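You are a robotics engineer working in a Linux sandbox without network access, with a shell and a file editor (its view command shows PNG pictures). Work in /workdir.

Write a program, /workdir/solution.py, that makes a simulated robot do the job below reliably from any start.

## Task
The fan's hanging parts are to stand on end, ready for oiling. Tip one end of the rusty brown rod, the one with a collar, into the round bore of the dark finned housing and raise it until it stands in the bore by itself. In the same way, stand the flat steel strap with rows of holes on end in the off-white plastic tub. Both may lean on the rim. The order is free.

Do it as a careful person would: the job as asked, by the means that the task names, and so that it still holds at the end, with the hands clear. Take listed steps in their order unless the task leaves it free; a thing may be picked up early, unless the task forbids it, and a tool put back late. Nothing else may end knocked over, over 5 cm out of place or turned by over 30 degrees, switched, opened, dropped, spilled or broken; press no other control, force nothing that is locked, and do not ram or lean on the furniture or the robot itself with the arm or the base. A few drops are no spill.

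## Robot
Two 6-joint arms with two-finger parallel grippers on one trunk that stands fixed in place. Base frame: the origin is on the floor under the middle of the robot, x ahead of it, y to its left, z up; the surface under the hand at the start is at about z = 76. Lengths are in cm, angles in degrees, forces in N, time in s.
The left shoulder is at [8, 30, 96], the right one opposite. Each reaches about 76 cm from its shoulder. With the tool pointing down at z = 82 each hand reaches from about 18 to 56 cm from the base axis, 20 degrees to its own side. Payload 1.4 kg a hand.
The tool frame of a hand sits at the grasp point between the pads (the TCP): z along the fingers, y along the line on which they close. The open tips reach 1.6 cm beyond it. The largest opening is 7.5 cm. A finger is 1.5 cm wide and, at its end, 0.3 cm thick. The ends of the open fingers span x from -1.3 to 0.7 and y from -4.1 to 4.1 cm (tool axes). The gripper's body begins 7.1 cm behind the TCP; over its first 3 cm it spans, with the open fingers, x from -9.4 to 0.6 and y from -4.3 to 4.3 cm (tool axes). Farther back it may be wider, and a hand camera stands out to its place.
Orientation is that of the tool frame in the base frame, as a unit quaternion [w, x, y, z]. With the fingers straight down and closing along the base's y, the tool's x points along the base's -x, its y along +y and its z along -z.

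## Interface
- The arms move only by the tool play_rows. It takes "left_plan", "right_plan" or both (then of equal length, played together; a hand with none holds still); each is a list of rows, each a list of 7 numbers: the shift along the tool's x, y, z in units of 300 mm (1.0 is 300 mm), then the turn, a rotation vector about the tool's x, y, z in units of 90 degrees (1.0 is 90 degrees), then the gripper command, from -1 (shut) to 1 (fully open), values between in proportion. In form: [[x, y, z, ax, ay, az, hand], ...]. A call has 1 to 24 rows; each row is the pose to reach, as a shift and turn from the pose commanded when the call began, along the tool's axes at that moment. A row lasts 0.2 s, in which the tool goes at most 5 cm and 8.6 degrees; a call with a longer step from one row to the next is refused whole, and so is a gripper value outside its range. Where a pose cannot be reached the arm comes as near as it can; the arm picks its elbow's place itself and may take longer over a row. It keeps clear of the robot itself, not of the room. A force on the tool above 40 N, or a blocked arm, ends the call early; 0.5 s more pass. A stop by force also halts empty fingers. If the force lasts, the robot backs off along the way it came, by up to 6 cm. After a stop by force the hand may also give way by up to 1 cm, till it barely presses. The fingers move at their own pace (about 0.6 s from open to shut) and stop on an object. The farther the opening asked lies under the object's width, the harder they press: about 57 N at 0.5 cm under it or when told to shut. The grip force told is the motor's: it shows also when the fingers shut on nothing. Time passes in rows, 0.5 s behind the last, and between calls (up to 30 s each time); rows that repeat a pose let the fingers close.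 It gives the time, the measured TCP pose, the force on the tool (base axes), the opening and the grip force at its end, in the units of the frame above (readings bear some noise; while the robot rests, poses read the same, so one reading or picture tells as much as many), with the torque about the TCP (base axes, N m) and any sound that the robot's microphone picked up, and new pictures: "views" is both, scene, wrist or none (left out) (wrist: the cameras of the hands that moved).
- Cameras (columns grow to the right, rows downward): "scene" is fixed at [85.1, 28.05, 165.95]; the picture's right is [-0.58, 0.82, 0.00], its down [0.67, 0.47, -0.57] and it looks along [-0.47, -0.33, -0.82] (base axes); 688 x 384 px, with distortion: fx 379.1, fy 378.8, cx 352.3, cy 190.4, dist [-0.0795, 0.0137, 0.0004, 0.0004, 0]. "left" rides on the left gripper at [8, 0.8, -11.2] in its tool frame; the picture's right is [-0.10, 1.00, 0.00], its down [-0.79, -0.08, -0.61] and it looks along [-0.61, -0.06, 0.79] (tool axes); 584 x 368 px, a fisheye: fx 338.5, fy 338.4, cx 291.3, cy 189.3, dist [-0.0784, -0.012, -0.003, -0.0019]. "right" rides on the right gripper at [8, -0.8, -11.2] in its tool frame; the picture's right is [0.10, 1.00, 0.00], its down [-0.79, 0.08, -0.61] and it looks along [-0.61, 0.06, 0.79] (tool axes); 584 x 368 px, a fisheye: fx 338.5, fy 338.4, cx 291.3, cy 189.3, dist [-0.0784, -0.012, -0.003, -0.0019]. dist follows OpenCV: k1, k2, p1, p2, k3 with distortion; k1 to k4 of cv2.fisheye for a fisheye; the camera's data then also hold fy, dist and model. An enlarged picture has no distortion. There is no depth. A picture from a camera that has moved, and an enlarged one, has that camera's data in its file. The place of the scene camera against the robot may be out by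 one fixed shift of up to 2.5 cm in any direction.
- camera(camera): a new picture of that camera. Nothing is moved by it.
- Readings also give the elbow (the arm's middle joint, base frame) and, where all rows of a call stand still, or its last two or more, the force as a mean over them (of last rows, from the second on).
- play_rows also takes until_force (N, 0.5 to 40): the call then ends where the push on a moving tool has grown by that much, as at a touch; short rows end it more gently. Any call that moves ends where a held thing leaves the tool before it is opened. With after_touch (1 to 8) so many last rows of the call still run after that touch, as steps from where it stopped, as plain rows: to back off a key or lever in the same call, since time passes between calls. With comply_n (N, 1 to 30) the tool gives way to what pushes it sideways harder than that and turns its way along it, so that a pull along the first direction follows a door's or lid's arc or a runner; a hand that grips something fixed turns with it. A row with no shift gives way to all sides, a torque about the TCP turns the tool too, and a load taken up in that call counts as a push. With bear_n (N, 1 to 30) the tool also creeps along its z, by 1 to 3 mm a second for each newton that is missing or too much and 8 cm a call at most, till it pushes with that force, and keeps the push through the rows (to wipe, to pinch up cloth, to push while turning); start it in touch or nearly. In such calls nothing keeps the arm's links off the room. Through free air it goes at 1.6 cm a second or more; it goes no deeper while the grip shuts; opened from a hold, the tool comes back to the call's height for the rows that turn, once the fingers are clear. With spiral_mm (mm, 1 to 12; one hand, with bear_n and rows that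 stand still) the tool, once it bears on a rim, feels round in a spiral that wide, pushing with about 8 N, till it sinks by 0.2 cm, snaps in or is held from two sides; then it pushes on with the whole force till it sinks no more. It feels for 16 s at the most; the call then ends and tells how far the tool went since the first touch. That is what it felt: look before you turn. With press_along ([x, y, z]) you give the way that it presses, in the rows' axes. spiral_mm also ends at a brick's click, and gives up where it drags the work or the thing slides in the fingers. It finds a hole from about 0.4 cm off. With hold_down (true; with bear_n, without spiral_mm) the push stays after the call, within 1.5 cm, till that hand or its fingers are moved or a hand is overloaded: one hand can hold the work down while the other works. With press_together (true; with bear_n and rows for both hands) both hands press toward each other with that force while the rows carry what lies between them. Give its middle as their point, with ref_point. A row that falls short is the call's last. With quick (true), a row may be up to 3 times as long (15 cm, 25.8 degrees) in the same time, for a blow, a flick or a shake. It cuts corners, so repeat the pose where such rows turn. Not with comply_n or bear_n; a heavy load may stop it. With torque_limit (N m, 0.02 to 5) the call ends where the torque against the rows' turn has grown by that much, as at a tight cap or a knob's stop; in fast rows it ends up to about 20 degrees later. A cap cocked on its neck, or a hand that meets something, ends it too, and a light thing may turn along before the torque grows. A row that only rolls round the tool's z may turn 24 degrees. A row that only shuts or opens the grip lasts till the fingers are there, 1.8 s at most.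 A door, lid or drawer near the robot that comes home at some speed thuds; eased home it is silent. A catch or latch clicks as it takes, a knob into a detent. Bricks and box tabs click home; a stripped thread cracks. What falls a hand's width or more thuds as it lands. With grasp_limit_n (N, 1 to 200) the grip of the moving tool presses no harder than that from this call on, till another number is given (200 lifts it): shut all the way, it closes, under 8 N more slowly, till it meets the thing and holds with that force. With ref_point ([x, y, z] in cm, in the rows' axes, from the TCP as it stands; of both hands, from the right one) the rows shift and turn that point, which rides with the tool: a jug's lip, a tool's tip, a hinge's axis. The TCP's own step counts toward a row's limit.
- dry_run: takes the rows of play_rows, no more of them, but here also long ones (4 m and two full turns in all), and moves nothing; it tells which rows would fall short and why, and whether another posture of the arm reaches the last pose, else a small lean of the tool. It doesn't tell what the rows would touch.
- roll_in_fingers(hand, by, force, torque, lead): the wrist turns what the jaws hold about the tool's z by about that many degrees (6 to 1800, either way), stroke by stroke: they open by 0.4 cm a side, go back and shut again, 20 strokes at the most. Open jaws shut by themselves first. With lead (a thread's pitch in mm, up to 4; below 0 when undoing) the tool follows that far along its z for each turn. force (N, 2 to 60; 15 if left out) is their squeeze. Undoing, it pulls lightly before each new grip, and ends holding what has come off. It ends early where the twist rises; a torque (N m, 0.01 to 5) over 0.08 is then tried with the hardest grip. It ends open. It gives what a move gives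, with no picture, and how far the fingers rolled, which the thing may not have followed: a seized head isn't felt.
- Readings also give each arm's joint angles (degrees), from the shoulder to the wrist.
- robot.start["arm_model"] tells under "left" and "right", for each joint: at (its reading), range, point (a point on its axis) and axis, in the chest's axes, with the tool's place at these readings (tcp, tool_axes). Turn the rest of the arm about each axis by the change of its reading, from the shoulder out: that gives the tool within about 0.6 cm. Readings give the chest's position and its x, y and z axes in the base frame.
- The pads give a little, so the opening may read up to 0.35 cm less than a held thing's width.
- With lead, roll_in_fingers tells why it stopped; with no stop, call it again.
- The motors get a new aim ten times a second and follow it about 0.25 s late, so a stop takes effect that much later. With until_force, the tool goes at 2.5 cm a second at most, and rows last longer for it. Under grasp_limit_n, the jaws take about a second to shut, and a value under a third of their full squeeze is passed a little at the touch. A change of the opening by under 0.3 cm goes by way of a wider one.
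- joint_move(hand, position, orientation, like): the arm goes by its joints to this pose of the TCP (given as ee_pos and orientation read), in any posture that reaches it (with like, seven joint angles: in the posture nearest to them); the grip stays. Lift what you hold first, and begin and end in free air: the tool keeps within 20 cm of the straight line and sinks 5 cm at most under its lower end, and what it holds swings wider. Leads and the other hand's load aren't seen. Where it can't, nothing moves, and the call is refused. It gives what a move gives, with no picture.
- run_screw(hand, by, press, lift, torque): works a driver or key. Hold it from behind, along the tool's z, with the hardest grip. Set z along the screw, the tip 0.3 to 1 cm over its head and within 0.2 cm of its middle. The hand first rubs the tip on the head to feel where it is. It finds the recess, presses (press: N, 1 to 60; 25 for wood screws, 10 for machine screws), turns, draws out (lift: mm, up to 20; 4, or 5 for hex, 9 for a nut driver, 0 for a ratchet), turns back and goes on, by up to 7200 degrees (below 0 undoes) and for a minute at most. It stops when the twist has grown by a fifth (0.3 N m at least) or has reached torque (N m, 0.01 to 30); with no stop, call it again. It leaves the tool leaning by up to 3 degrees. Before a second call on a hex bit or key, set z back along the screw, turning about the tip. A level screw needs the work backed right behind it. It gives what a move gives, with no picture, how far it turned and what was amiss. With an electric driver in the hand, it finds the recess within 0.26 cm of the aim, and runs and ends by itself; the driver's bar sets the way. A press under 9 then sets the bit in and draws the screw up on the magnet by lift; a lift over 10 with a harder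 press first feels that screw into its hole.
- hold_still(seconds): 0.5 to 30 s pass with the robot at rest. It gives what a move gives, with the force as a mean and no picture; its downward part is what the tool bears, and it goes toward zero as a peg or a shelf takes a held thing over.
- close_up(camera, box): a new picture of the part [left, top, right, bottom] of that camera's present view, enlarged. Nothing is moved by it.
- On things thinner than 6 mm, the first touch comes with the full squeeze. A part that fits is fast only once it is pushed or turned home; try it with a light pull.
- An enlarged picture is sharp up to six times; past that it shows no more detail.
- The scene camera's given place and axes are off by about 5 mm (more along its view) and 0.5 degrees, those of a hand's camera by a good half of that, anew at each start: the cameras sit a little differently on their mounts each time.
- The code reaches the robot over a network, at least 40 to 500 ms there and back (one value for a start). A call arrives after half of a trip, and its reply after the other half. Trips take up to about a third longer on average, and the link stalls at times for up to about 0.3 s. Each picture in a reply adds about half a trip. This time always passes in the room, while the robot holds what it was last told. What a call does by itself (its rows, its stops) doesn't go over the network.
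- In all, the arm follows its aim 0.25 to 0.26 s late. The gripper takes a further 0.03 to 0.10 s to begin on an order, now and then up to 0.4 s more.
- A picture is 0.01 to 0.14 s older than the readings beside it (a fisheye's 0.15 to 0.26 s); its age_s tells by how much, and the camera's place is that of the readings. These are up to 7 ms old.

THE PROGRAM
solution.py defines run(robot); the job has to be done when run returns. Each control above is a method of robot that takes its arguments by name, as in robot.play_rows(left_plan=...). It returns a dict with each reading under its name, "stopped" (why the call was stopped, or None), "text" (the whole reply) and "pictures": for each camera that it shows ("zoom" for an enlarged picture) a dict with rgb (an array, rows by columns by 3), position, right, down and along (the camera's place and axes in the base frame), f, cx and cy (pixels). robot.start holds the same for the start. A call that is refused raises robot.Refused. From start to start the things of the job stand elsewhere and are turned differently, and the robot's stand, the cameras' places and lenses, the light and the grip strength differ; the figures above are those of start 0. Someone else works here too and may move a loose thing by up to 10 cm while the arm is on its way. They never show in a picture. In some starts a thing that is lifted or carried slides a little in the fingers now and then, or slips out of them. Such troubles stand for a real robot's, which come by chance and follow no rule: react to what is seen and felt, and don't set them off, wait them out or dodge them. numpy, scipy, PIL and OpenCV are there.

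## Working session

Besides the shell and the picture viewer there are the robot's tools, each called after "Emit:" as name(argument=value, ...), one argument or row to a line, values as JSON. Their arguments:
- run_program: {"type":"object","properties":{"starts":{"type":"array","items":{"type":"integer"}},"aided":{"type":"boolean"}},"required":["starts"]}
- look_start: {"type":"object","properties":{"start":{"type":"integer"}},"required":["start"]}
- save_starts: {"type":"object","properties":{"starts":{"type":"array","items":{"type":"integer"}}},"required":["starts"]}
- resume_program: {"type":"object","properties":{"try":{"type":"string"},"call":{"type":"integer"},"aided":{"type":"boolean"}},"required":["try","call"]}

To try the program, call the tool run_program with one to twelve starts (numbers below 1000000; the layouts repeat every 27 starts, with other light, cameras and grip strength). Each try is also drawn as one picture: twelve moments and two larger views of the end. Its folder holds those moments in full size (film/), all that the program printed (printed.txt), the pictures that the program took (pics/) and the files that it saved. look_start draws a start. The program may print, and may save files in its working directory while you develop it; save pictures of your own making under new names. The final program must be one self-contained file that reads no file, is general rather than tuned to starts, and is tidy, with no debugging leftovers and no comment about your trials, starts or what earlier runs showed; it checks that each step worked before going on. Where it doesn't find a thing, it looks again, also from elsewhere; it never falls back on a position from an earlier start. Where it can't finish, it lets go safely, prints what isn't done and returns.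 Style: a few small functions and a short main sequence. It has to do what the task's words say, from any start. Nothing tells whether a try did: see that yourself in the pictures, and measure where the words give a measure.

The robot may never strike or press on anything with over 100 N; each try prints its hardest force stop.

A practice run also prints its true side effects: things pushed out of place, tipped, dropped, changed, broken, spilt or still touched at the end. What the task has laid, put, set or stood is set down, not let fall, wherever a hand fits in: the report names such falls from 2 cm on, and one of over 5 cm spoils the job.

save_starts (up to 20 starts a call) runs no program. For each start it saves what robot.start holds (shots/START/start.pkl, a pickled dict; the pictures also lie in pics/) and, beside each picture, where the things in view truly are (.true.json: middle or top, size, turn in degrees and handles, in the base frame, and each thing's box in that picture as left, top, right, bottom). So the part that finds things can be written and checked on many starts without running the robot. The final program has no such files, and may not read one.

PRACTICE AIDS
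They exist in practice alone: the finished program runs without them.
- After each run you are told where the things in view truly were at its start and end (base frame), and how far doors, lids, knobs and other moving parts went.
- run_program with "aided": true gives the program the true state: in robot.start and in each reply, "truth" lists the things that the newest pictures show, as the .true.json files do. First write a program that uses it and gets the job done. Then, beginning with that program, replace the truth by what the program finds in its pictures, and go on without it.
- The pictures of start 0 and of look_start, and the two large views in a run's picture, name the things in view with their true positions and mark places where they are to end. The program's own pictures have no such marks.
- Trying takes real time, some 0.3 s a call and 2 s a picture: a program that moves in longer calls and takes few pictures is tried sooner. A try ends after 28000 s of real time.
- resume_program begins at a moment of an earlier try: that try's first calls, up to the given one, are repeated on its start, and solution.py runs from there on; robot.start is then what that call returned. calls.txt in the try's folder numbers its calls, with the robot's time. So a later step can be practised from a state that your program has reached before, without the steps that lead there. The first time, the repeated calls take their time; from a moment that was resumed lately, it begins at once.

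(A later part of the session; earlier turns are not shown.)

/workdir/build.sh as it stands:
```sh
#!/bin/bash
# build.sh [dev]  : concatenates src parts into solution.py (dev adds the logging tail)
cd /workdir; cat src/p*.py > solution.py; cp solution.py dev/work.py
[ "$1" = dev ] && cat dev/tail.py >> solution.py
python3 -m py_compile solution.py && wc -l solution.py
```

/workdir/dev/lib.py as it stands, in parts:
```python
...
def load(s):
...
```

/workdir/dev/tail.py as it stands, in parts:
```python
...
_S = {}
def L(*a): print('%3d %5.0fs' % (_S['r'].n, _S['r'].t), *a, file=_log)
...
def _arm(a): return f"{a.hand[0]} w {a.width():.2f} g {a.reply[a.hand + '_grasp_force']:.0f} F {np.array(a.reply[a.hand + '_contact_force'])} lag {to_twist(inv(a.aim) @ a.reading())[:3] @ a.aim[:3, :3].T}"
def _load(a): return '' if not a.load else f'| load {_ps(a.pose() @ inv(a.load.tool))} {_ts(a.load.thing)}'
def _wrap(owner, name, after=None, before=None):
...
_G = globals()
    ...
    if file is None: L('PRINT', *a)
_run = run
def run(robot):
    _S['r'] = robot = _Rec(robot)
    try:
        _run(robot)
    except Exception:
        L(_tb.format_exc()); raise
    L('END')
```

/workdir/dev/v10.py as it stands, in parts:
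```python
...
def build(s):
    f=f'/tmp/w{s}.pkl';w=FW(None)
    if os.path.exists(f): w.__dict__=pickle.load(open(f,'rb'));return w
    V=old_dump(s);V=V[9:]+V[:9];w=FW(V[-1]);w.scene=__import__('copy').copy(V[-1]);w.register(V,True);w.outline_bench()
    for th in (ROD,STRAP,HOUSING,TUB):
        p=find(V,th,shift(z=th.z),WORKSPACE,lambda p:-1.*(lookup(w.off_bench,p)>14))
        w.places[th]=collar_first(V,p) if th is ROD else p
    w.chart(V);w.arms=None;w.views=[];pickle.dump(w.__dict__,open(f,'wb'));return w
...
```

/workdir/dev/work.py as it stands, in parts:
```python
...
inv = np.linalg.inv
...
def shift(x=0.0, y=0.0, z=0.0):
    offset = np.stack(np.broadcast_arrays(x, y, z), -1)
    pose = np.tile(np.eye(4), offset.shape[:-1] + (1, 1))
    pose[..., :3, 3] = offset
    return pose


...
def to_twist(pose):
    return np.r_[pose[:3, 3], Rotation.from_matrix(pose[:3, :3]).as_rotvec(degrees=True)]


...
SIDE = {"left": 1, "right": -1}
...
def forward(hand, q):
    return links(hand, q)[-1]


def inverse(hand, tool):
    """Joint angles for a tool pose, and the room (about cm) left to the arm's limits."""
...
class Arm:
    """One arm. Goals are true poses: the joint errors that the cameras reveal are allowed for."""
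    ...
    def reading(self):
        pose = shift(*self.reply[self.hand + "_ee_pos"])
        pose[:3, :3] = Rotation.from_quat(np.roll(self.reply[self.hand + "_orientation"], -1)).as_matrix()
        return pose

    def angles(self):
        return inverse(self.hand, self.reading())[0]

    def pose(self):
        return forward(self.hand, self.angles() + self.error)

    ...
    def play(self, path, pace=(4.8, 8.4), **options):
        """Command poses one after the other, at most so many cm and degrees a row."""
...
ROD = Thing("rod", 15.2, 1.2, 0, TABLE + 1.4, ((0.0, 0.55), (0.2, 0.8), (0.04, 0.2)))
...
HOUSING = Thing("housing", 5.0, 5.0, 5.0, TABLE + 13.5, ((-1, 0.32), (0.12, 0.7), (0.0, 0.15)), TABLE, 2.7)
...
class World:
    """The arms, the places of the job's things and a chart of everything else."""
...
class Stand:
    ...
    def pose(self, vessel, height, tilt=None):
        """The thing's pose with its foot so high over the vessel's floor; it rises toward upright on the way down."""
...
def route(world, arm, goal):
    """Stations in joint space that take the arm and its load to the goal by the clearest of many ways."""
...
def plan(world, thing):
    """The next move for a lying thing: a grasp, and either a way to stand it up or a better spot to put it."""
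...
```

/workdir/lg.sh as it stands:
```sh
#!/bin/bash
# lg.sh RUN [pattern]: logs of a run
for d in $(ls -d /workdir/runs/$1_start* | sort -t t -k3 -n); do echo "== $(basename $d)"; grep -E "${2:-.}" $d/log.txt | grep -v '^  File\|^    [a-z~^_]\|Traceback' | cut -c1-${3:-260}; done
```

```bash
cd /workdir; ./lg.sh 014 . 210 | grep -v TEXT | sed -n 1,130p
```

```text
== 014_start0
 36    80s     find rod 0.82
 36    80s     find housing 0.65
 36    80s     find strap 0.79
 36    80s     find tub 0.83
 36    80s SURVEY (54s) errors {'left': array([-0.6, -0.1,  0.6, -0.1,  0.5, -1.9]), 'right': array([-0.5, -0.7,  1.7, -0.1,  0.6, -4.2])}
 37    80s     rod [19.4 -5.7 77.4] hd 78 tilt -0 TRUE [19.7 -5.8 77.5] yaw -103.0 tilt 1 z [75.5, 79.5]
 38    80s     housing [76.5  1.3 89.5] hd 0 tilt -0 TRUE [77.   1.5 75.9] yaw 90.0 tilt None z None
 39    80s     strap [40.3 17.9 76.4] hd -67 tilt -0 TRUE [40.5 18.  76.2] yaw 23.0 tilt 0 z [76.0, 76.4]
 40    80s     tub [ 50.2 -31.4  84.7] hd 0 tilt -0 TRUE [ 50.7 -31.4  80.3] yaw -108.0 tilt 0 z [76.0, 84.7]
 40    80s PLAN rod cost 18.7 r turn180 off3.5 side-18 pitch0 SLIDE -> [25.8 -3.8 77.4] hd 83 tilt -0 (6s)
 46   137s   look rod 0.81 [19.4 -5.7 77.4] hd 78 tilt -0 err [-0.9 -0.2  1.1  0.  -0.  -4.2] matches 288 TRUE [19.7 -5.8 77.5] yaw -103.0 tilt 1 z [75.5, 79.5] (11s)
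 50   151s   look rod 0.82 [19.5 -5.6 77.4] hd 78 tilt -0 err [-1.  -0.2  1.   0.2  0.  -4. ] matches 222 TRUE [19.7 -5.8 77.5] yaw -103.0 tilt 1 z [75.5, 79.5] (10s)
 58   173s   sink -> 0.4 r w 5.35 g 0 F [ 1.7 -2.1 10. ] lag [1.  0.4 1.6] 
 59   176s   grip (0,) {} r w 2.20 g 57 F [2.  0.8 8.8] lag [0.8 0.4 1.2] 
 65   182s   before release r w 2.20 g 57 F [-1.3 -1.8 -2. ] lag [-0.3 -0.4 -0.4] | load [26.  -3.5 77.7] hd -97 tilt 0 TRUE [26.4 -3.7 77.7] yaw -97.0 tilt 6 z [75.3, 80.2]
 66   185s   grip (5.4,) {} r w 5.42 g 0 F [-0.7 -1.9  0.3] lag [-0.5 -0.4 -0.2] 
 68   187s   released r w 5.42 g 0 F [-1.3  0.4 -1.9] lag [-0.2 -0.  -0.7] TRUE [25.8 -3.6 77.3] yaw -97.0 tilt 30 z [74.9, 79.7]
 68   187s PLAN rod cost 6.2 l turn0 off7 side-0 pitch0 STAND droop0 face158 lean315 entry20 (14s)
 76   224s   look rod 0.90 [25.5 -3.8 77.4] hd 84 tilt -0 err [-0.4  0.5  0.6 -0.2  1.4 -2.1] matches 208 TRUE [25.8 -3.6 77.3] yaw -97.0 tilt 30 z [74.9, 79.7] (12s)
 82   242s   look rod 0.89 [25.5 -3.8 77.4] hd 83 tilt -0 err [-0.3  0.6  0.3 -0.   1.3 -2.2] matches 205 TRUE [25.8 -3.6 77.3] yaw -97.0 tilt 30 z [74.9, 79.7] (12s)
 91   266s   sink -> -0.2 l w 5.36 g 0 F [-0.9  2.7  6. ] lag [ 0.1 -0.6  1.6] 
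 92   269s   grip (0,) {} l w 2.27 g 56 F [0.  0.1 4.9] lag [-0.  -0.6  1.6] 
 94   271s   lifted l w 2.20 g 57 F [-0.6  0.4 -7.3] lag [-0.1 -0.6 -2.3] | load [25.6 -4.2 84.2] hd 83 tilt 0 TRUE [25.7 -4.  83.5] yaw -96.0 tilt 22 z [80.3, 86.7]
 98   291s STOPPED play_rows stopped in row 4 (left hand): the arm was blocked; the commanded pose is now the measured one
 98   291s PRINT the left arm stopped in row 4 (left hand): the arm was blocked; the commanded pose is now the measured one
105   308s   before sink l w 2.20 g 57 F [ 2.6 -3.8 -5. ] lag [ 3.2 -2.  -2.9] | load [25.1  3.9 85.4] hd 89 tilt 0 TRUE [25.2  4.1 84.5] yaw -90.0 tilt 23 z [80.7, 88.3]
120   326s   sink -> -0.4 l w 2.20 g 57 F [-4.6 10.8 16.4] lag [4.1 1.9 1.8] | load [25.   4.4 77.1] hd 89 tilt -1 TRUE [25.3  4.9 77.4] yaw -90.0 tilt 23 z [75.0, 79.8]
121   326s   before release l w 2.20 g 57 F [-4.6 10.8 16.4] lag [4.1 1.9 1.8] | load [25.   4.4 77.1] hd 89 tilt -1 TRUE [25.3  4.9 77.4] yaw -90.0 tilt 23 z [75.0, 79.8]
122   330s   grip (5.4,) {} l w 5.39 g 0 F [-0.4  8.3 15.2] lag [5.4 1.6 1.9] 
124   332s   released l w 5.39 g 0 F [ 1.8 -1.5 -2.5] lag [ 4.  -0.9 -2. ] TRUE [25.2  4.9 77.3] yaw -90.0 tilt 30 z [74.9, 79.7]
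158   415s     find rod 0.88
158   415s     find housing 0.72
158   415s     find strap 0.78
158   415s     find tub 0.83
158   415s SURVEY (56s) errors {'left': array([-0.6, -0. ,  0.7, -0.1,  0.3, -1.9]), 'right': array([-0.5, -0.5,  1.5,  0. ,  0.7, -4.2])}
159   415s     rod [24.9  4.8 77.4] hd 90 tilt -0 TRUE [25.2  4.9 77.3] yaw -90.0 tilt 30 z [74.9, 79.7]
160   415s     housing [76.5  1.3 89.5] hd 0 tilt -0 TRUE [77.   1.5 75.9] yaw 90.0 tilt None z None
161   415s     strap [40.3 17.9 76.4] hd -67 tilt -0 TRUE [40.5 18.  76.2] yaw 23.0 tilt 0 z [76.0, 76.4]
162   415s     tub [ 50.2 -31.3  84.7] hd 0 tilt -0 TRUE [ 50.7 -31.4  80.3] yaw -108.0 tilt 0 z [76.0, 84.7]
162   415s PLAN strap cost 2.0 l turn180 off4.7 side-0 pitch0 STAND droop30 face126 lean0 entry24 (1s)
169   467s   look strap 0.76 [40.4 18.  76.4] hd -67 tilt -0 err [-0.3  0.1  0.4 -0.2  0.9 -2.1] matches 236 TRUE [40.5 18.  76.2] yaw 23.0 tilt 0 z [76.0, 76.4] (9s)
174   481s   look strap 0.73 [40.3 18.  76.4] hd -68 tilt -0 err [-0.5 -0.   0.6 -0.3  1.  -2. ] matches 237 TRUE [40.5 18.  76.2] yaw 23.0 tilt 0 z [76.0, 76.4] (11s)
181   502s   sink -> -0.3 l w 7.00 g 0 F [ 2.9 -1.5  9.6] lag [ 5.4 -2.2  2.1] 
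182   504s   grip (0,) {} l w 4.31 g 57 F [1.  0.6 9.4] lag [ 5.4 -2.2  2. ] 
184   507s   grip (0,) {'force': 8} l w 4.39 g 9 F [ 0.7 -0.5  9.1] lag [ 5.4 -2.2  2. ] | load [40.4 17.9 76.1] hd 112 tilt 0 TRUE [40.5 18.  76.2] yaw 23.0 tilt 0 z [76.0, 76.4]
187   513s   grip (0,) {} l w 4.34 g 53 F [ 3.3 -1.7 -3.2] lag [ 4.2 -1.8 -1. ] | load [39.5 19.3 79.2] hd 112 tilt -1 TRUE [39.7 19.2 78.5] yaw 23.0 tilt 5 z [77.6, 79.3]
189   516s   lifted l w 4.34 g 53 F [ 0.9  0.2 -3.7] lag [ 2.4 -1.  -0.9] | load [39.4 19.3 87.7] hd 113 tilt 28 TRUE [39.5 19.6 89.4] yaw 23.0 tilt 5 z [88.6, 90.2]
196   531s   look tub 0.82 [ 50.2 -31.2  84.7] hd 0 tilt -0 err [-0.6 -0.   0.6 -0.1  0.5 -1.9] matches 0 TRUE [ 50.7 -31.4  80.3] yaw -108.0 tilt 0 z [76.0, 84.7] (9s)
197   531s   swung strap -20.7
205   557s PRINT the left hand does not get to its goal
213   576s   before sink l w 4.34 g 53 F [-7.1  2.2 -2.3] lag [ -1.3 -12.6 -40.7] | load [37.1 14.8 85.6] hd -125 tilt 9 TRUE [37.6 15.  85.8] yaw 145.0 tilt 5 z [85.0, 86.7]
234   602s STOPPED play_rows stopped in row 1 (left hand): the force on the tool passed its limit at 43 N (the readings are from after the stop); the commanded pose is now the measured one
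<run_path>.Trouble: the left hand does not get to its goal
During handling of the above exception, another exception occurred:
                                    ~^^^^^^^^^
<run_path>.Trouble: the left arm stopped in row 1 (left hand): the force on the tool passed its limit at 43 N (the readings are from after the stop); the commanded pose is now the measured one
== 014_start1
 35    69s     find rod 0.69
 35    69s     find housing 0.81
 35    69s     find strap 0.76
 35    69s     find tub 0.84
 35    69s SURVEY (50s) errors {'left': array([-0.1, -0.1, -0.4, -2.4, -0.4, -0.2]), 'right': array([-0.2,  0.3, -0.2, -2. ,  0.5,  1.8])}
 36    69s     rod [ 21.3 -12.9  77.4] hd 11 tilt -0 TRUE [ 20.3 -13.1  77.5] yaw -167.0 tilt 1 z [75.5, 79.5]
 37    69s     housing [ 60.  -49.9  89.5] hd 0 tilt -0 TRUE [ 59.  -49.9  75.9] yaw 45.0 tilt None z None
 38    69s     strap [ 46.7 -16.8  76.4] hd 38 tilt -0 TRUE [ 45.8 -16.7  76.2] yaw 128.0 tilt 0 z [76.0, 76.4]
 39    69s     tub [ 18.9 -56.7  84.7] hd 0 tilt -0 TRUE [ 18.  -56.6  80.3] yaw 41.0 tilt 0 z [76.0, 84.7]
 39    69s PLAN rod cost 23.4 r turn180 off-1.5 side-0 pitch12 SLIDE -> [37.  -9.2 77.4] hd 36 tilt -0 (5s)
 43   113s   look rod 0.65 [ 21.5 -12.8  77.4] hd 11 tilt -0 err [-0.7  0.5 -0.6 -2.1 -0.5  1.9] matches 123 TRUE [ 20.3 -13.1  77.5] yaw -167.0 tilt 1 z [75.5, 79.5] (8s)
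 47   122s   look rod 0.53 [ 21.4 -13.   77.4] hd 12 tilt -0 err [-0.8 -0.  -0.4 -2.  -0.2  2. ] matches 154 TRUE [ 20.3 -13.1  77.5] yaw -167.0 tilt 1 z [75.5, 79.5] (9s)
 55   138s   sink -> 0.0 r w 5.37 g 0 F [ 3.5 -2.9 19.5] lag [0.9 0.5 2. ] 
 56   140s   grip (0,) {} r w 2.37 g 51 F [ 2.2 -2.4 19.9] lag [0.9 0.5 2. ] 
 68   150s   before release r w 2.37 g 51 F [ 1.1  1.7 -2.3] lag [ 0.3  0.6 -0.3] | load [37.  -9.2 77.8] hd -144 tilt -0 TRUE [35.8 -8.9 77.6] yaw -143.0 tilt 0 z [75.8, 79.4]
 69   153s   grip (5.4,) {} r w 5.37 g 0 F [-1.   0.2 -0.1] lag [-0.   0.3 -0.1] 
 71   155s   released r w 5.37 g 0 F [-1.8 -2.2 -1.8] lag [-0.3  0.  -0.6] TRUE [35.3 -8.3 77.3] yaw -143.0 tilt 30 z [74.9, 79.7]
 71   155s PLAN rod cost 13.1 r turn180 off1 side-0 pitch-20 RELAY -> [ 55.4 -25.3  77.4] hd 73 tilt -0 (13s)
 76   175s   look rod 0.69 [36.4 -8.4 77.4] hd 37 tilt -0 err [-0.5  0.2 -0.3 -1.7  0.   2.4] matches 396 TRUE [35.3 -8.3 77.3] yaw -143.0 tilt 30 z [74.9, 79.7] (12s)
 81   190s   look rod 0.51 [36.4 -8.5 77.4] hd 37 tilt -0 err [-0.8  0.1 -0.3 -1.6 -0.1  2.4] matches 338 TRUE [35.3 -8.3 77.3] yaw -143.0 tilt 30 z [74.9, 79.7] (13s)
 87   209s   sink -> 0.3 r w 5.31 g 0 F [-8.2 -7.4 16.2] lag [-1.3 -1.   1.7] 
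 88   211s   grip (0,) {} r w 2.27 g 51 F [-7.4 -5.5 14.7] lag [-1.  -0.8  1.7] 
 90   213s   lifted r w 2.27 g 51 F [ 0.  -0.3 -8.1] lag [-1.1 -0.8 -1.9] | load [36.2 -8.7 85.1] hd -143 tilt -2 TRUE [35.1 -8.4 84.6] yaw -143.0 tilt 30 z [82.1, 87.0]
 96   222s   before sink r w 2.27 g 51 F [ 5.4  0.2 -6. ] lag [-0.8 -0.2 -2.4] | load [ 55.5 -25.3  85.3] hd -107 tilt 0 TRUE [ 54.5 -24.4  84.9] yaw -106.0 tilt 29 z [82.1, 87.6]
109   232s   sink -> 0.2 r w 2.21 g 51 F [-9.1 -0.5  5.7] lag [-0.4 -0.3  1.7] | load [ 55.5 -25.4  77.6] hd -107 tilt 0 TRUE [ 54.5 -24.5  77.3] yaw -106.0 tilt 24 z [74.9, 79.7]
110   232s   before release r w 2.21 g 51 F [-9.1 -0.5  5.7] lag [-0.4 -0.3  1.7] | load [ 55.5 -25.4  77.6] hd -107 tilt 0 TRUE [ 54.5 -24.5  77.3] yaw -106.0 tilt 24 z [74.9, 79.7]
111   234s   grip (5.4,) {} r w 5.42 g 0 F [-3.1 -1.   5.3] lag [ 0.6 -0.3  1.7] 
113   236s   released r w 5.42 g 0 F [-2.5  1.1 -2.4] lag [-0.4  0.  -1. ] TRUE [ 54.4 -24.4  77.3] yaw -106.0 tilt 30 z [74.9, 79.7]
113   236s PLAN rod cost 5.8 r turn0 off3.5 side-0 pitch12 STAND droop0 face180 lean180 entry8 (4s)
119   251s   look rod 0.85 [ 55.3 -24.6  77.4] hd 73 tilt -0 err [-0.3 -0.  -0.3 -1.7  0.5  1.9] matches 252 TRUE [ 54.4 -24.4  77.3] yaw -106.0 tilt 30 z [74.9, 79.7] (14s)
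124   267s   look rod 0.84 [ 55.5 -24.2  77.4] hd 73 tilt -0 err [-0.6 -0.1 -0.2 -1.7  0.5  2. ] matches 243 TRUE [ 54.4 -24.4  77.3] yaw -106.0 tilt 30 z [74.9, 79.7] (14s)
132   287s   sink -> 0.1 r w 5.35 g 0 F [-2.9 -1.6  8.2] lag [-0.3 -0.5  2.1] 
133   290s   grip (0,) {} r w 2.26 g 50 F [-4.1 -2.2  8.5] lag [-0.  -0.4  2.1] 
135   292s   lifted r w 2.20 g 48 F [-6.3  0.  -6.9] lag [-1.3 -0.7 -2.8] | load [ 54.8 -24.4  83.3] hd 73 tilt 3 TRUE [ 53.6 -24.6  83. ] yaw -106.0 tilt 20 z [79.8, 86.2]
145   307s   look housing 0.60 [ 59.8 -50.1  89.5] hd 0 tilt -0 err [-0.5 -0.1 -0.1 -1.7  0.3  1.9] matches 0  (13s)
146   307s   swung rod -5.7
149   323s   before sink r w 2.20 g 47 F [ 8.  -4.2 -1.3] lag [-0.1  0.  -5.6] | load [ 61.8 -50.  109.7] hd 179 tilt 82 TRUE [ 61.6 -49.6 109.7] yaw -24.0 tilt 89 z [94.5, 125.0]
177   345s   sink -> -0.3 r w 2.20 g 47 F [-3.9  1.5  2.3] lag [ 0.4 -0.2  2. ] | load [ 61.9 -50.2  90.8] hd -175 tilt 84 TRUE [ 61.6 -49.6  91.2] yaw 171.0 tilt 90 z [76.0, 106.4]
179   347s   before release r w 2.20 g 47 F [-11.4   3.7   3.1] lag [ 0.5 -0.4  2.5] | load [ 63.4 -50.2  90.9] hd 179 tilt 78 TRUE [ 63.1 -49.8  91.2] yaw -7.0 tilt 85 z [75.9, 106.6]
180   349s   grip (4.4,) {} r w 4.42 g 0 F [-2.8  0.4  1.5] lag [ 0.2 -0.2  1.7] 
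182   351s   released r w 4.42 g 0 F [ 6.1 -3.2 -2.1] lag [ 0.3  0.  -0.3] TRUE [ 61.5 -49.6  91.2] yaw -116.0 tilt 90 z [76.0, 106.3]
182   351s PLAN strap cost 2.4 r turn180 off4.7 side-0 pitch-20 STAND droop45 face156 lean180 entry9 (1s)
188   362s   look strap 0.74 [ 46.6 -17.1  76.4] hd 39 tilt -0 err [-0.6 -0.1 -0.1 -1.7  0.2  2.1] matches 361 TRUE [ 45.8 -16.7  76.2] yaw 128.0 tilt 0 z [76.0, 76.4] (17s)
193   381s   look strap 0.70 [ 46.6 -17.2  76.4] hd 39 tilt -0 err [-0.6 -0.2 -0.  -1.7  0.1  2.1] matches 334 TRUE [ 45.8 -16.7  76.2] yaw 128.0 tilt 0 z [76.0, 76.4] (15s)
199   402s   sink -> 0.3 r w 6.96 g 0 F [-3.9 -2.7  9.7] lag [-0.5 -0.8  1.8] 
200   404s   grip (0,) {} r w 4.33 g 50 F [-3.1 -2.5  8.6] lag [ 0.1 -0.5  1.8] 
202   406s   grip (0,) {'force': 8} r w 4.37 g 11 F [-5.9 -3.2  7.6] lag [ 0.1 -0.5  1.8] | load [ 47.  -16.9  76.7] hd -141 tilt 0 TRUE [ 46.3 -16.5  76.2] yaw 128.0 tilt 0 z [76.0, 76.4]
205   411s   grip (0,) {} r w 4.30 g 48 F [ 5.2  1.4 -2.7] lag [-0.2  0.  -0.9] | load [ 44.6 -18.5  82.5] hd -141 tilt -0 TRUE [ 43.8 -17.7  81.5] yaw 130.0 tilt 6 z [80.6, 82.5]
207   413s   lifted r w 4.30 g 47 F [ 3.7  1.2 -3.3] lag [-0.3 -0.  -1.3] | load [ 45.4 -17.9  89.6] hd -142 tilt 44 TRUE [ 43.9 -17.8  92.1] yaw 129.0 tilt 5 z [91.2, 92.9]
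215   426s   look tub 0.85 [ 18.6 -56.6  84.7] hd 0 tilt -0 err [-0.5 -0.2  0.  -1.8  0.3  2. ] matches 0 TRUE [ 18.  -56.6  80.3] yaw 41.0 tilt 0 z [76.0, 84.7] (14s)
216   426s   swung strap -31.9
222   450s   look tub 0.83 [ 18.6 -56.7  84.7] hd 0 tilt -0 err [-0.5 -0.2  0.  -1.8  0.3  2. ] matches 0 TRUE [ 18.  -56.6  80.3] yaw 41.0 tilt 0 z [76.0, 84.7] (14s)
223   450s   swung strap -8.6
228   471s   look tub 0.82 [ 18.7 -56.7  84.7] hd 0 tilt -0 err [-0.5 -0.2  0.  -1.8  0.3  2. ] matches 0 TRUE [ 18.  -56.6  80.3] yaw 41.0 tilt 0 z [76.0, 84.7] (16s)
229   471s   swung strap 0.0
230   471s   before sink r w 4.30 g 48 F [-0.3 -0.5  0.9] lag [-0.1  0.1 -0.5] | load [ 18.  -59.3  96. ] hd 76 tilt 66 TRUE [ 17.2 -59.7  95.9] yaw -13.0 tilt 67 z [89.3, 102.4]
239   494s   sink -> 5.7 r w 4.30 g 48 F [-0.9 -1.4  2.6] lag [-0.1 -0.3  1.7] | load [ 18.1 -59.   89.2] hd 75 tilt 75 TRUE [ 17.4 -59.4  89.3] yaw -13.0 tilt 75 z [82.5, 96.1]
239   494s PRINT the strap did not go into the tub
246   511s   before sink r w 4.30 g 48 F [-0.8 -0.9  0.8] lag [0.  0.3 6.2] | load [ 41.8 -16.9  84.8] hd 177 tilt 4 TRUE [ 41.5 -16.7  84.4] yaw 88.0 tilt 6 z [83.4, 85.3]
247   511s   sink -> 9.0 r w 4.30 g 48 F [-0.8 -0.9  0.8] lag [0.  0.3 6.2] | load [ 41.8 -16.9  84.8] hd 177 tilt 4 TRUE [ 41.5 -16.7  84.4] yaw 88.0 tilt 6 z [83.4, 85.3]
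249   514s   grip (0,) {'force': 8} r w 4.37 g 11 F [ 1.6 -0.6 -0.6] lag [0.1 0.3 6.1] | load [ 41.8 -16.9  84.7] hd 177 tilt 5 TRUE [ 41.6 -16.8  84.1] yaw 88.0 tilt 7 z [83.1, 85.2]
250   514s   before sink r w 4.37 g 11 F [ 1.6 -0.6 -0.6] lag [0.1 0.3 6.1] | load [ 41.8 -16.9  84.7] hd 177 tilt 5 TRUE [ 41.6 -16.8  84.1] yaw 88.0 tilt 7 z [83.1, 85.2]
251   514s   sink -> 8.7 r w 4.37 g 11 F [ 1.6 -0.6 -0.6] lag [0.1 0.3 6.1] | load [ 41.8 -16.9  84.7] hd 177 tilt 5 TRUE [ 41.6 -16.8  84.1] yaw 88.0 tilt 7 z [83.1, 85.2]
252   514s   before release r w 4.37 g 11 F [ 1.6 -0.6 -0.6] lag [0.1 0.3 6.1] | load [ 41.8 -16.9  84.7] hd 177 tilt 5 TRUE [ 41.6 -16.8  84.1] yaw 88.0 tilt 7 z [83.1, 85.2]
253   517s   grip (7.0,) {} r w 6.97 g 0 F [-1.2 -1.4 -0.3] lag [0.1 0.3 6.1] 
255   519s   released r w 6.97 g 0 F [-3.5 -2.9 -3.8] lag [-0.1 -0.4  5.5] TRUE [ 41.6 -16.8  76.2] yaw 88.0 tilt 0 z [76.0, 76.4]
288   589s     find strap 0.75
288   589s     find tub 0.84
288   589s SURVEY (42s) errors {'left': array([-0.1,  0.1, -0.5, -2.4, -0.6, -0.2]), 'right': array([-0.2,  0. ,  0.1, -2.1,  0.6,  1.7])}
289   589s     rod [ 63.2 -50.1  90.5] hd 180 tilt 77 TRUE [ 61.5 -49.6  91.2] yaw -116.0 tilt 90 z [76.0, 106.3]
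292   589s     housing [ 59.8 -50.1  89.5] hd 0 tilt -0 
293   589s     strap [ 42.5 -16.9  76.4] hd -3 tilt -0 TRUE [ 41.6 -16.8  76.2] yaw 88.0 tilt 0 z [76.0, 76.4]
```

```bash
cd /workdir; ls runs/014_start0 runs/014_start0/film | head -60; sed -n 90,110p runs/014_start0/calls.txt | cut -c1-400
```

```text
runs/014_start0:
calls.txt
film
film.png
held197.pkl
log.txt
pics
printed.txt
solution.py
world1.pkl
world2.pkl

runs/014_start0/film:
00_0s.png
01_37s.png
02_64s.png
03_118s.png
04_173s.png
05_256s.png
06_305s.png
07_350s.png
08_454s.png
09_513s.png
10_541s.png
11_602s.png
90 265.1 s play_rows
91 266.3 s play_rows
92 268.9 s play_rows
93 271.4 s play_rows
94 271.8 s camera
95 278.6 s play_rows
96 284.4 s play_rows
97 288.8 s play_rows
98 291.0 s play_rows
99 292.8 s play_rows
100 299.5 s play_rows
101 304.6 s play_rows
102 306.2 s play_rows
103 307.4 s play_rows
104 308.5 s play_rows
105 309.0 s camera
106 310.4 s play_rows
107 311.6 s play_rows
108 312.8 s play_rows
109 313.9 s play_rows
110 315.1 s play_rows
```

View /workdir/runs/014_start0/film.png

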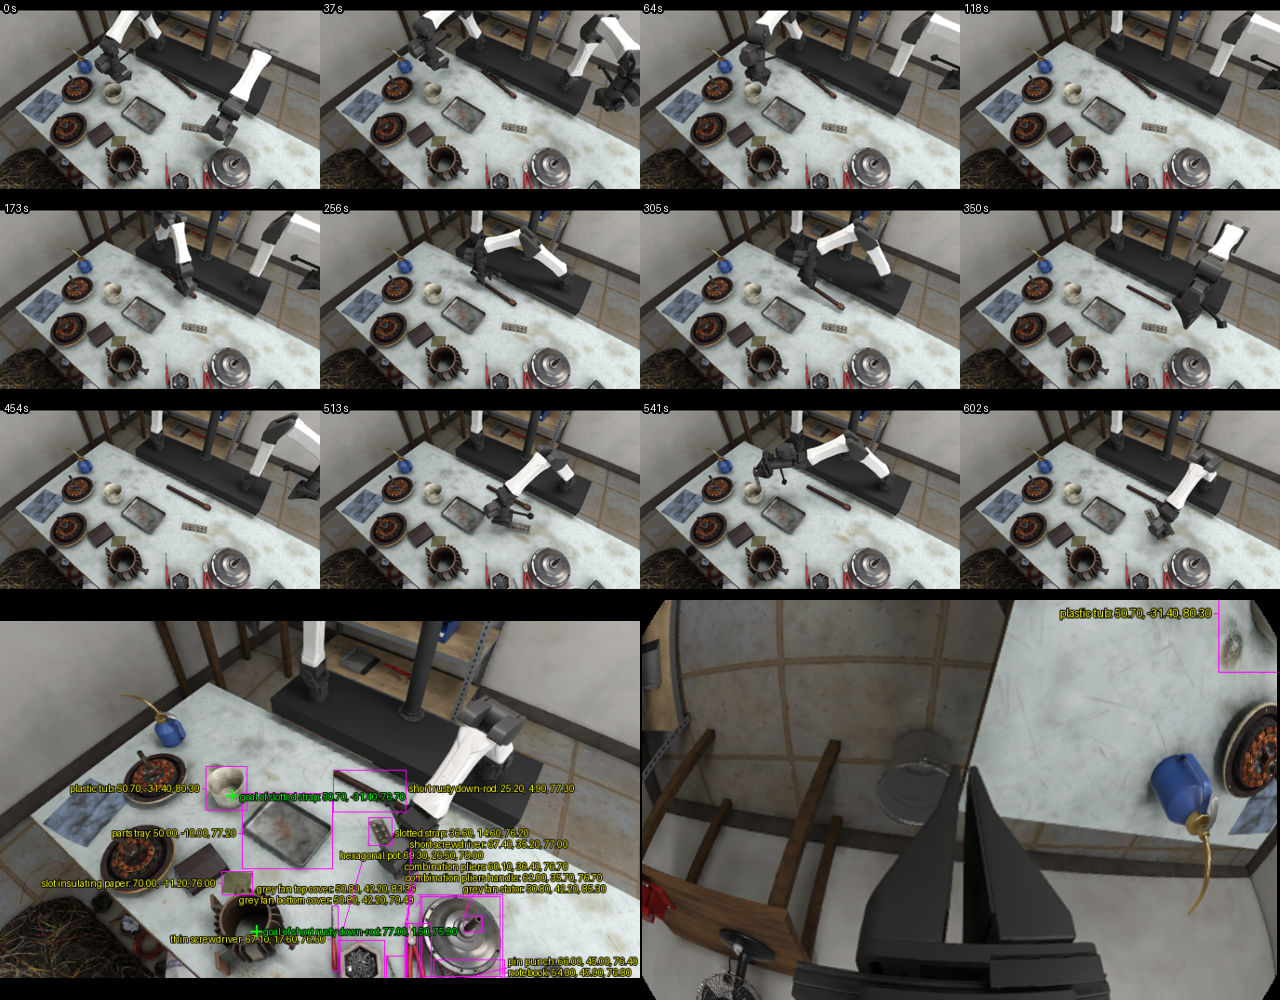

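```bash
cd /workdir; grep -n TEXT runs/014_start0/log.txt | head -20 | cut -c1-300; echo; ./lg.sh 014 . 210 | grep -v TEXT | sed -n '/start4/,/start5/p' | sed -n 1,40p; grep TEXT runs/014_start4/log.txt | head -8 | cut -c1-300
```

```text
50:198   549s TEXT left hand out of reach, approached as far as the arm can: row 23 (row 23: the arm can't take that pose from this posture; short by 0.5 cm and 1.0 degrees)
51:199   550s TEXT left hand out of reach, approached as far as the arm can: row 1 (row 1: the arm can't take that pose from this posture; short by 0.9 cm and 1.0 degrees)
52:200   551s TEXT left hand out of reach, approached as far as the arm can: row 2 (row 2: the arm can't take that pose from this posture; short by 1.5 cm and 2.0 degrees)
53:201   552s TEXT left hand out of reach, approached as far as the arm can: row 1 (row 1: the arm can't take that pose from this posture; short by 0.8 cm and 1.0 degrees)
54:202   554s TEXT left hand out of reach, approached as far as the arm can: row 1 (row 1: the arm can't take that pose from this posture; short by 0.7 cm and 1.0 degrees)
55:203   555s TEXT left hand out of reach, approached as far as the arm can: row 1 (row 1: the arm can't take that pose from this posture; short by 0.9 cm and 1.0 degrees)
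56:204   556s TEXT left hand out of reach, approached as far as the arm can: row 1 (row 1: the arm can't take that pose from this posture; short by 0.8 cm and 1.0 degrees)
57:205   557s TEXT left hand out of reach, approached as far as the arm can: row 1 (row 1: the arm can't take that pose from this posture; short by 1.2 cm and 2.0 degrees)
59:206   559s TEXT left hand out of reach, approached as far as the arm can: row 3 (row 3: the arm can't take that pose from this posture; short by 1.5 cm and 0.0 degrees)
60:207   562s TEXT left hand out of reach, approached as far as the arm can: row 7 (row 7: joint 4 at its end (1 is at the shoulder); short by 1.8 cm and 2.0 degrees)
61:208   563s TEXT left hand out of reach, approached as far as the arm can: row 1 (row 1: joint 4 at its end (1 is at the shoulder); short by 2.4 cm and 3.0 degrees)

== 014_start4
 35    80s     find rod 0.86
 35    80s     find housing 0.72
 35    80s     find strap 0.81
 35    80s     find tub 0.83
 35    80s SURVEY (49s) errors {'left': array([-0.3, -0.4,  1.1,  1.7,  0.3,  0.9]), 'right': array([-0. , -0.7,  0.4,  1.6,  1.1,  0.3])}
 36    80s     rod [ 32.1 -24.8  77.4] hd 111 tilt -0 TRUE [ 32.8 -25.1  77.5] yaw -69.0 tilt 1 z [75.5, 79.5]
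 39    80s     housing [75.8  1.8 89.5] hd 0 tilt -0 
 40    80s     strap [50.4 21.4 76.4] hd -88 tilt -0 TRUE [51.4 21.4 76.2] yaw -178.0 tilt 0 z [76.0, 76.4]
 41    80s     tub [ 49.  -31.8  84.7] hd 0 tilt -0 TRUE [ 49.8 -32.2  80.3] yaw -65.0 tilt 0 z [76.0, 84.7]
 41    80s PLAN rod cost 5.4 r turn0 off7 side-0 pitch0 STAND droop0 face-146 lean0 entry20 (3s)
 46   128s   look rod 0.86 [ 32.1 -25.   77.4] hd 111 tilt -0 err [ 0.1 -0.9  0.6  1.5  1.   0.1] matches 239 TRUE [ 32.8 -25.1  77.5] yaw -69.0 tilt 1 z [75.5, 79.5] (7s)
 50   138s   look rod 0.85 [ 32.1 -24.9  77.4] hd 111 tilt -0 err [ 0.2 -0.9  0.6  1.6  1.   0.1] matches 263 TRUE [ 32.8 -25.1  77.5] yaw -69.0 tilt 1 z [75.5, 79.5] (9s)
 56   156s   sink -> 0.2 r w 5.38 g 1 F [-2.4 -1.8 14.6] lag [ 0.3 -0.1  1.7] 
 57   158s   grip (0,) {} r w 2.35 g 52 F [-0.1 -1.3 13.7] lag [ 0.3 -0.2  1.7] 
 59   161s   lifted r w 2.35 g 52 F [ 0.2 -1.4 -6.8] lag [-0.2 -0.7 -1.2] | load [ 31.6 -25.1  85.5] hd 111 tilt 1 TRUE [ 32.6 -25.8  82.6] yaw -69.0 tilt 20 z [75.9, 89.4]
 61   174s STOPPED play_rows stopped in row 24 (right hand): the arm was blocked; the commanded pose is now the measured one
 61   174s PRINT the right arm stopped in row 24 (right hand): the arm was blocked; the commanded pose is now the measured one
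 67   190s   before sink r w 2.21 g 52 F [-0.2  1.1 -1.8] lag [ 5.7  1.9 -1.2] | load [ 31.9 -18.7  85.6] hd 82 tilt -1 TRUE [ 33.2 -17.9  82.3] yaw -99.0 tilt 28 z [75.5, 89.2]
 78   203s STOPPED play_rows stopped in row 1 (right hand): the force on the tool passed its limit at 40 N (the readings are from after the stop); the commanded pose is now the measured one
<run_path>.Trouble: the right arm stopped in row 24 (right hand): the arm was blocked; the commanded pose is now the measured one
During handling of the above exception, another exception occurred:
                                    ~^^^^^^^^^
<run_path>.Trouble: the right arm stopped in row 1 (right hand): the force on the tool passed its limit at 40 N (the readings are from after the stop); the commanded pose is now the measured one
== 014_start5
```

```bash
cd /workdir; cat dev/off.py; echo ------; cat dev/v10.py; echo -----; ./lg.sh 014 . 200 | grep -v TEXT | sed -n '/start5/,/start7/p' | grep -E 'PLAN|STOPPED|lifted|grip|sink ->|swung|release' | head -50
```

```text
"""offline helpers"""
import sys,pickle,time,glob,json,warnings
import numpy as np, cv2
np.set_printoptions(suppress=True,linewidth=200,precision=2)
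import lib
src=''.join(open(f).read() for f in sorted(glob.glob('/workdir/src/p*.py')))
open('/workdir/dev/work.py','w').write(src)
import work as W
from work import *
def rq(hand,r):
    T=shift(*r[hand+'_ee_pos']);T[:3,:3]=Rotation.from_quat(r[hand+'_orientation'],scalar_first=True).as_matrix()
    return inverse(hand,T)[0]
class FA:
    def __init__(s,hand,r): s.hand,s.r=hand,r
    def angles(s): return rq(s.hand,s.r)
    def width(s): return s.r[s.hand+'_gripper_width']
def arms_of(r): return {h:FA(h,r) for h in SIDE}
def truths(s):
    T=lib.load(s%27)[1];out={}
    for n,t in T.items():
        for k,key in dict(rod='down-rod',strap='strap',tub='plastic tub',housing='bore').items():
            if key in n: out[k]=t
    return out
def old_dump(s):
    D=pickle.load(open(f'/workdir/runs/009_start{s}/data.pkl','rb'))
    return [View('scene',t,arms_of(D['scene'])) for t in D['tiles']]+[View(h,r['pictures'][h],arms_of(r)) for r in D['views'] for h in SIDE]
def u8(c,g=200): 
    o=np.clip(np.nan_to_num(c)*g,0,255).astype(np.uint8);o[np.isnan(c[...,0])]=(0,0,120);return o
def sheet(ims,cols,name,scale=1):
    h=max(i.shape[0] for i in ims);w=max(i.shape[1] for i in ims);rows=-(-len(ims)//cols)
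    S=np.zeros((rows*h,cols*w,3),np.uint8)
    for k,i in enumerate(ims):
        if i.ndim==2: i=np.dstack([i]*3)
        S[k//cols*h:k//cols*h+i.shape[0],k%cols*w:k%cols*w+i.shape[1]]=i
    if scale!=1: S=cv2.resize(S,None,fx=scale,fy=scale,interpolation=cv2.INTER_AREA if scale<1 else cv2.INTER_LINEAR)
    lib.save(name,S)
------
from v9 import *
import os
def build(s):
    f=f'/tmp/w{s}.pkl';w=FW(None)
    if os.path.exists(f): w.__dict__=pickle.load(open(f,'rb'));return w
    V=old_dump(s);V=V[9:]+V[:9];w=FW(V[-1]);w.scene=__import__('copy').copy(V[-1]);w.register(V,True);w.outline_bench()
    for th in (ROD,STRAP,HOUSING,TUB):
        p=find(V,th,shift(z=th.z),WORKSPACE,lambda p:-1.*(lookup(w.off_bench,p)>14))
        w.places[th]=collar_first(V,p) if th is ROD else p
    w.chart(V);w.arms=None;w.views=[];pickle.dump(w.__dict__,open(f,'wb'));return w
def desc(g): 
    e=Rotation.from_matrix((spin('x',180)@spin('z',g.turned)@g.tool)[:3,:3]).as_euler('XYZ',degrees=True)
    return f'{g.hand[0]} turn{g.turned} off{g.offset} side{e[0]:.0f} pitch{e[1]:.0f}'
if __name__=='__main__':
  for s in map(int,sys.argv[1:]):
    w=build(s)
    for th in (ROD,STRAP):
        for k in range(4):
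            t=time.time()
            try: c,g,nx=plan(w,th)
            except Trouble as e: print(s,th.name,'FAIL',e);break
            st=isinstance(nx,Stand)
            if st:
                x,y,_=arm_base(g.hand)-origin(w.places[VESSEL[th]]);b=np.degrees(np.arctan2(y,x))
                d=f'STAND dist{np.hypot(x,y):.0f} droop{nx.droop:.0f} face{nx.facing-b:.0f} lean{nx.leaning-nx.facing:.0f} entry{nx.entry_tilt:.0f}'
            else: d=f"{'SLIDE' if pinned(th,w.places[th]) else 'RELAY'} {origin(w.places[th])[:2].round(0)} {heading(w.places[th]):.0f} -> {origin(nx)[:2].round(0)} {heading(nx):.0f}"
            print(s,th.name,f'cost {c:.1f}',desc(g),d,'%.1fs'%(time.time()-t))
            if st: w.places[th]=nx.pose(w.places[VESSEL[th]],0,LEAN[th][1]);break
            w.places[th]=nx
-----
 39    78s PLAN rod cost 12.9 l turn180 off1 side-0 pitch0 SLIDE -> [26.6  8.9 77.4] hd -93 tilt -0 (8s)
 55   162s   sink -> 0.2 l w 5.43 g 0 F [-1.2 -0.5 11.9] lag [-0.1 -0.3  1.6] 
 56   164s   grip (0,) {} l w 2.36 g 59 F [ 0.2 -0.6 12.3] lag [-0.  -0.4  1.7] 
 67   177s   before release l w 2.36 g 59 F [ 0.6 -1.2 -6.6] lag [-0.4  0.3 -1. ] | load [26.7  8.9 78. ] hd 87 tilt -0 TRUE [27.   9.4 77.6] yaw 87.0 tilt 2 z [75.5, 79.7]
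 68   180s   grip (5.4,) {} l w 5.38 g 0 F [ 1.2 -0.3 -4. ] lag [-0.3  0.2 -0.6] 
 70   182s   released l w 5.38 g 0 F [-0.3  0.8 -1.3] lag [-0.1  0.2 -0.5] TRUE [27.7  9.4 77.3] yaw 87.0 tilt 30 z [74.9, 79.7]
 70   182s PLAN rod cost 5.1 l turn0 off7 side-0 pitch12 STAND droop0 face155 lean45 entry20 (3s)
 86   231s   sink -> 0.3 l w 5.38 g 0 F [-5.3 11.2 28.2] lag [0.4 0.3 1.7] 
 87   232s STOPPED play_rows stopped in row 1 (left hand): the force on the tool passed its limit at 40 N (the readings are from after the stop); the commanded pose is now the measured one
 87   232s   before release l w 3.53 g 0 F [1.  0.5 1.9] lag [-0. -0.  0.] 
 88   235s   grip (5.529999999999999,) {} l w 5.46 g 0 F [-1.   0.7  1.6] lag [ 0.2 -0.1 -0.1] 
 89   237s   released
127   322s PLAN strap cost 0.4 l turn0 off4.7 side-0 pitch0 STAND droop0 face125 lean180 entry9 (2s)
142   394s   sink -> 0.2 l w 6.96 g 0 F [-2.1  0.3 12.2] lag [0.1 0.1 1.7] 
143   397s   grip (0,) {} l w 4.33 g 59 F [-0.3  0.4 12.6] lag [0.3 0.1 1.7] 
144   400s STOPPED play_rows stopped in row 8 (left hand): the held thing left the tool; the commanded pose is now the measured one
145   400s   before release l w 0.00 g 43 F [-0.5  0.5 -0.1] lag [-0. -0. -0.] | load [42.5 28.1 85.2] hd -65 tilt 0 TRUE [42.3 29.2 76.2] yaw 25.0 tilt 0 z [76.0, 76.4]
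146   404s   grip (5,) {} l w 5.05 g 0 F [0.7 0.8 0. ] lag [0. 0. 0.] 
148   406s   released l w 5.05 g 0 F [ 0.7  0.5 -3.2] lag [-0.2  0.  -0.6] TRUE [42.3 29.2 76.2] yaw 25.0 tilt 0 z [76.0, 76.4]
185   488s PLAN rod cost 5.0 l turn0 off7 side-0 pitch12 STAND droop0 face175 lean315 entry20 (3s)
203   568s   sink -> 0.2 l w 5.40 g 0 F [-0.6 10.7 28.1] lag [0.9 0.1 2.1] 
204   570s STOPPED play_rows stopped in row 1 (left hand): the force on the tool passed its limit at 40 N (the readings are from after the stop); the commanded pose is now the measured one
204   570s   before release l w 3.80 g 0 F [1.  0.6 0.4] lag [0. 0. 0.] 
205   572s   grip (5.8,) {} l w 5.81 g 0 F [0.3 0.9 1.6] lag [ 0.2 -0.1 -0. ] 
206   574s   released
244   661s PLAN strap cost 0.4 l turn0 off4.7 side-0 pitch0 STAND droop0 face125 lean180 entry9 (2s)
263   736s   sink -> 0.1 l w 7.01 g 0 F [-8.1  0.9 18. ] lag [-0.5 -0.1  2.1] 
264   738s   grip (0,) {} l w 4.31 g 59 F [-4.8  1.6 16.8] lag [-0.3 -0.1  2.1] 
265   741s STOPPED play_rows stopped in row 8 (left hand): the held thing left the tool; the commanded pose is now the measured one
266   741s   before release l w 0.01 g 45 F [-0.1  1.1  0.1] lag [0. 0. 0.] | load [41.5 28.7 84.8] hd -64 tilt 0 TRUE [41.4 29.2 76.2] yaw 26.0 tilt 0 z [76.0, 76.4]
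267   745s   grip (5,) {} l w 4.96 g 0 F [0.3 0.5 0. ] lag [ 0. -0. -0.] 
269   747s   released l w 4.96 g 0 F [-0.2 -0.8 -2.6] lag [-0.2  0.  -0.6] TRUE [41.4 29.2 76.2] yaw 26.0 tilt 0 z [76.0, 76.4]
307   833s PLAN rod cost 5.0 l turn0 off7 side-0 pitch12 STAND droop0 face175 lean315 entry20 (4s)
327   917s   sink -> 0.1 l w 5.38 g 0 F [-8.  12.4 29.5] lag [-0.2  0.3  1.9] 
328   918s STOPPED play_rows stopped in row 1 (left hand): the force on the tool passed its limit at 40 N (the readings are from after the stop); the commanded pose is now the measured one
328   918s   before release l w 3.14 g 0 F [1.8 0.8 1.9] lag [ 0.  0. -0.] 
329   920s   grip (5.140000000000001,) {} l w 5.12 g 0 F [-2.   2.8  5.3] lag [-0.9  0.1  0.1] 
330   923s   released
368  1007s PLAN strap cost 0.4 l turn180 off4.7 side-0 pitch0 STAND droop0 face125 lean180 entry9 (2s)
388  1088s   sink -> 0.1 l w 6.96 g 0 F [ 5.1 -1.7 11.7] lag [ 0.7 -0.1  2.2] 
389  1091s   grip (0,) {} l w 4.29 g 59 F [ 1.1 -2.4 11. ] lag [ 0.6 -0.1  2.2] 
391  1094s   lifted l w 4.29 g 60 F [ 0.5 -0.1 -4.3] lag [-0.3 -0.1 -1. ] | load [40.1 29.1 84.4] hd 116 tilt -1 TRUE [40.6 29.3 83.9] yaw 26.0 tilt 1 z [83.5, 84.2]
402  1111s   swung strap 3.8
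422  1141s   sink -> 1.1 l w 4.29 g 59 F [ 0.2 -0.8  1.2] lag [ 0.3 -0.4  1.9] | load [ 45.1 -25.7  84.7] hd 127 tilt 82 TRUE [ 45.8 -25.7  83.4] yaw 35.0 tilt 84 z [76.4, 90.4]
424  1143s   before release l w 4.29 g 59 F [-6.5  9.3  2.8] lag [ 0.3 -0.4  2. ] | load [ 45.2 -25.8  84.6] hd 126 tilt 75 TRUE [ 45.9 -25.7  83.3] yaw 35.0 tilt 77 z [76.4, 90.2]
425  1146s   grip (6.4,) {} l w 6.42 g 0 F [-2.1  2.8  1.6] lag [ 0.1 -0.2  1.2] 
427  1148s   released l w 6.42 g 0 F [ 4.5 -5.2 -2.6] lag [ 0.1  0.1 -1.2] TRUE [ 43.2 -23.   81.6] yaw 59.0 tilt 46 z [76.4, 86.8]
427  1148s PLAN rod cost 5.0 l turn0 off7 side-0 pitch12 STAND droop0 face155 lean45 entry20 (3s)
444  1199s   sink -> 0.0 l w 5.42 g 0 F [-4.4 13.2 30.1] lag [0.5 0.5 1.9] 
445  1200s STOPPED play_rows stopped in row 1 (left hand): the force on the tool passed its limit at 40 N (the readings are from after the stop); the commanded pose is now the measured one
```

```bash
cd /workdir; python3 - <<'E'
s=open('dev/tail.py').read()
s=s.replace("""    except Exception:
        L(_tb.format_exc()); raise
    L('END')""","""    except Exception:
        L(_tb.format_exc())
    L('END')""")
s=s.replace("_run = run\n","""class _P(_pk.Pickler):
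    def persistent_id(s, o):
        if isinstance(o, Thing): return ('thing', o.name.upper())
        if isinstance(o, _Rec): return ('robot', 0)
        if isinstance(o, type) and _G.get(o.__name__) is o and o.__name__ in ('View', 'Arm', 'World', 'Grasp', 'Stand'): return ('class', o.__name__)
        if isinstance(o, np.ndarray) and o.ndim == 3 and o.size > 1e5: return ('blank', o.shape)
class _U(_pk.Unpickler):
    def persistent_load(s, p): return _S['r'] if p[0] == 'robot' else np.zeros(p[1], np.uint8) if p[0] == 'blank' else _G[p[1]]
def _snap(w, *extra): _P(open(f"snap{_S['r'].n}.pkl", 'wb')).dump((w, *extra))
def _restore(run, n):
    _S['r'].n = n
    return _U(open(f'/workdir/runs/{run}/snap{n}.pkl', 'rb')).load()
_wrap(_G, 'plan', lambda out, w, th: _snap(w, th, out))
_wrap(_G, 'pick', lambda out, w, a, g: out and _snap(w, a, g))
_wrap(_G, 'insert', None, lambda w, a, st: _snap(w, a, st))
_run = run
""")
open('dev/tail.py','w').write(s)
open('build.sh','w').write('''#!/bin/bash
# build.sh [dev [experiment.py]] : concatenates src parts into solution.py (dev adds the logging tail)
cd /workdir; cat src/p*.py > solution.py; cp solution.py dev/work.py
[ "$1" = dev ] && cat dev/tail.py $2 >> solution.py
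python3 -m py_compile solution.py && wc -l solution.py
''')
E
cat > dev/e1.py <<'E'
def _old(robot, run, k):
    w = World.__new__(World); w.__dict__ = _pk.load(open(f'/workdir/runs/{run}/world{k}.pkl', 'rb'))
    w.places = {_G[n.upper()]: p for n, p in w.places.items()}; w.robot = robot; w.stood = set()
    w.arms = {h: Arm(robot, h) for h in SIDE}
    for h in SIDE: w.arms[h].error = w.errors[h]
    return w
def _run(robot):
    w = _old(robot, '014_start4', 1); a = w.arms['right']
    c, g, st = plan(w, ROD)
    a.aim = shift(0.2, 0.7, 1.2) @ a.reading(); a.opening = 0; a.load = g
    goal = st.pose(w.places[HOUSING], 18.5) @ g.tool
    stations = route(w, a, inverse('right', goal)[0]); L(stations, inverse('right', goal)[1])
    q0 = inverse('right', a.aim)[0]
    for q1 in stations:
        for q in np.linspace(q0, q1, 7)[1:]:
            try: a.play([forward('right', q)] * 2, pace=(2.5, 5))
            except Trouble as e: L(e); L(robot.hold_still(seconds=1)['text']); return
            L(q, a.angles() - q, _arm(a), to_twist(inv(a.aim) @ a.reading())[3:], _load(a))
        q0 = q1
E
./build.sh dev dev/e1.py
```

```text
1152 solution.py
```

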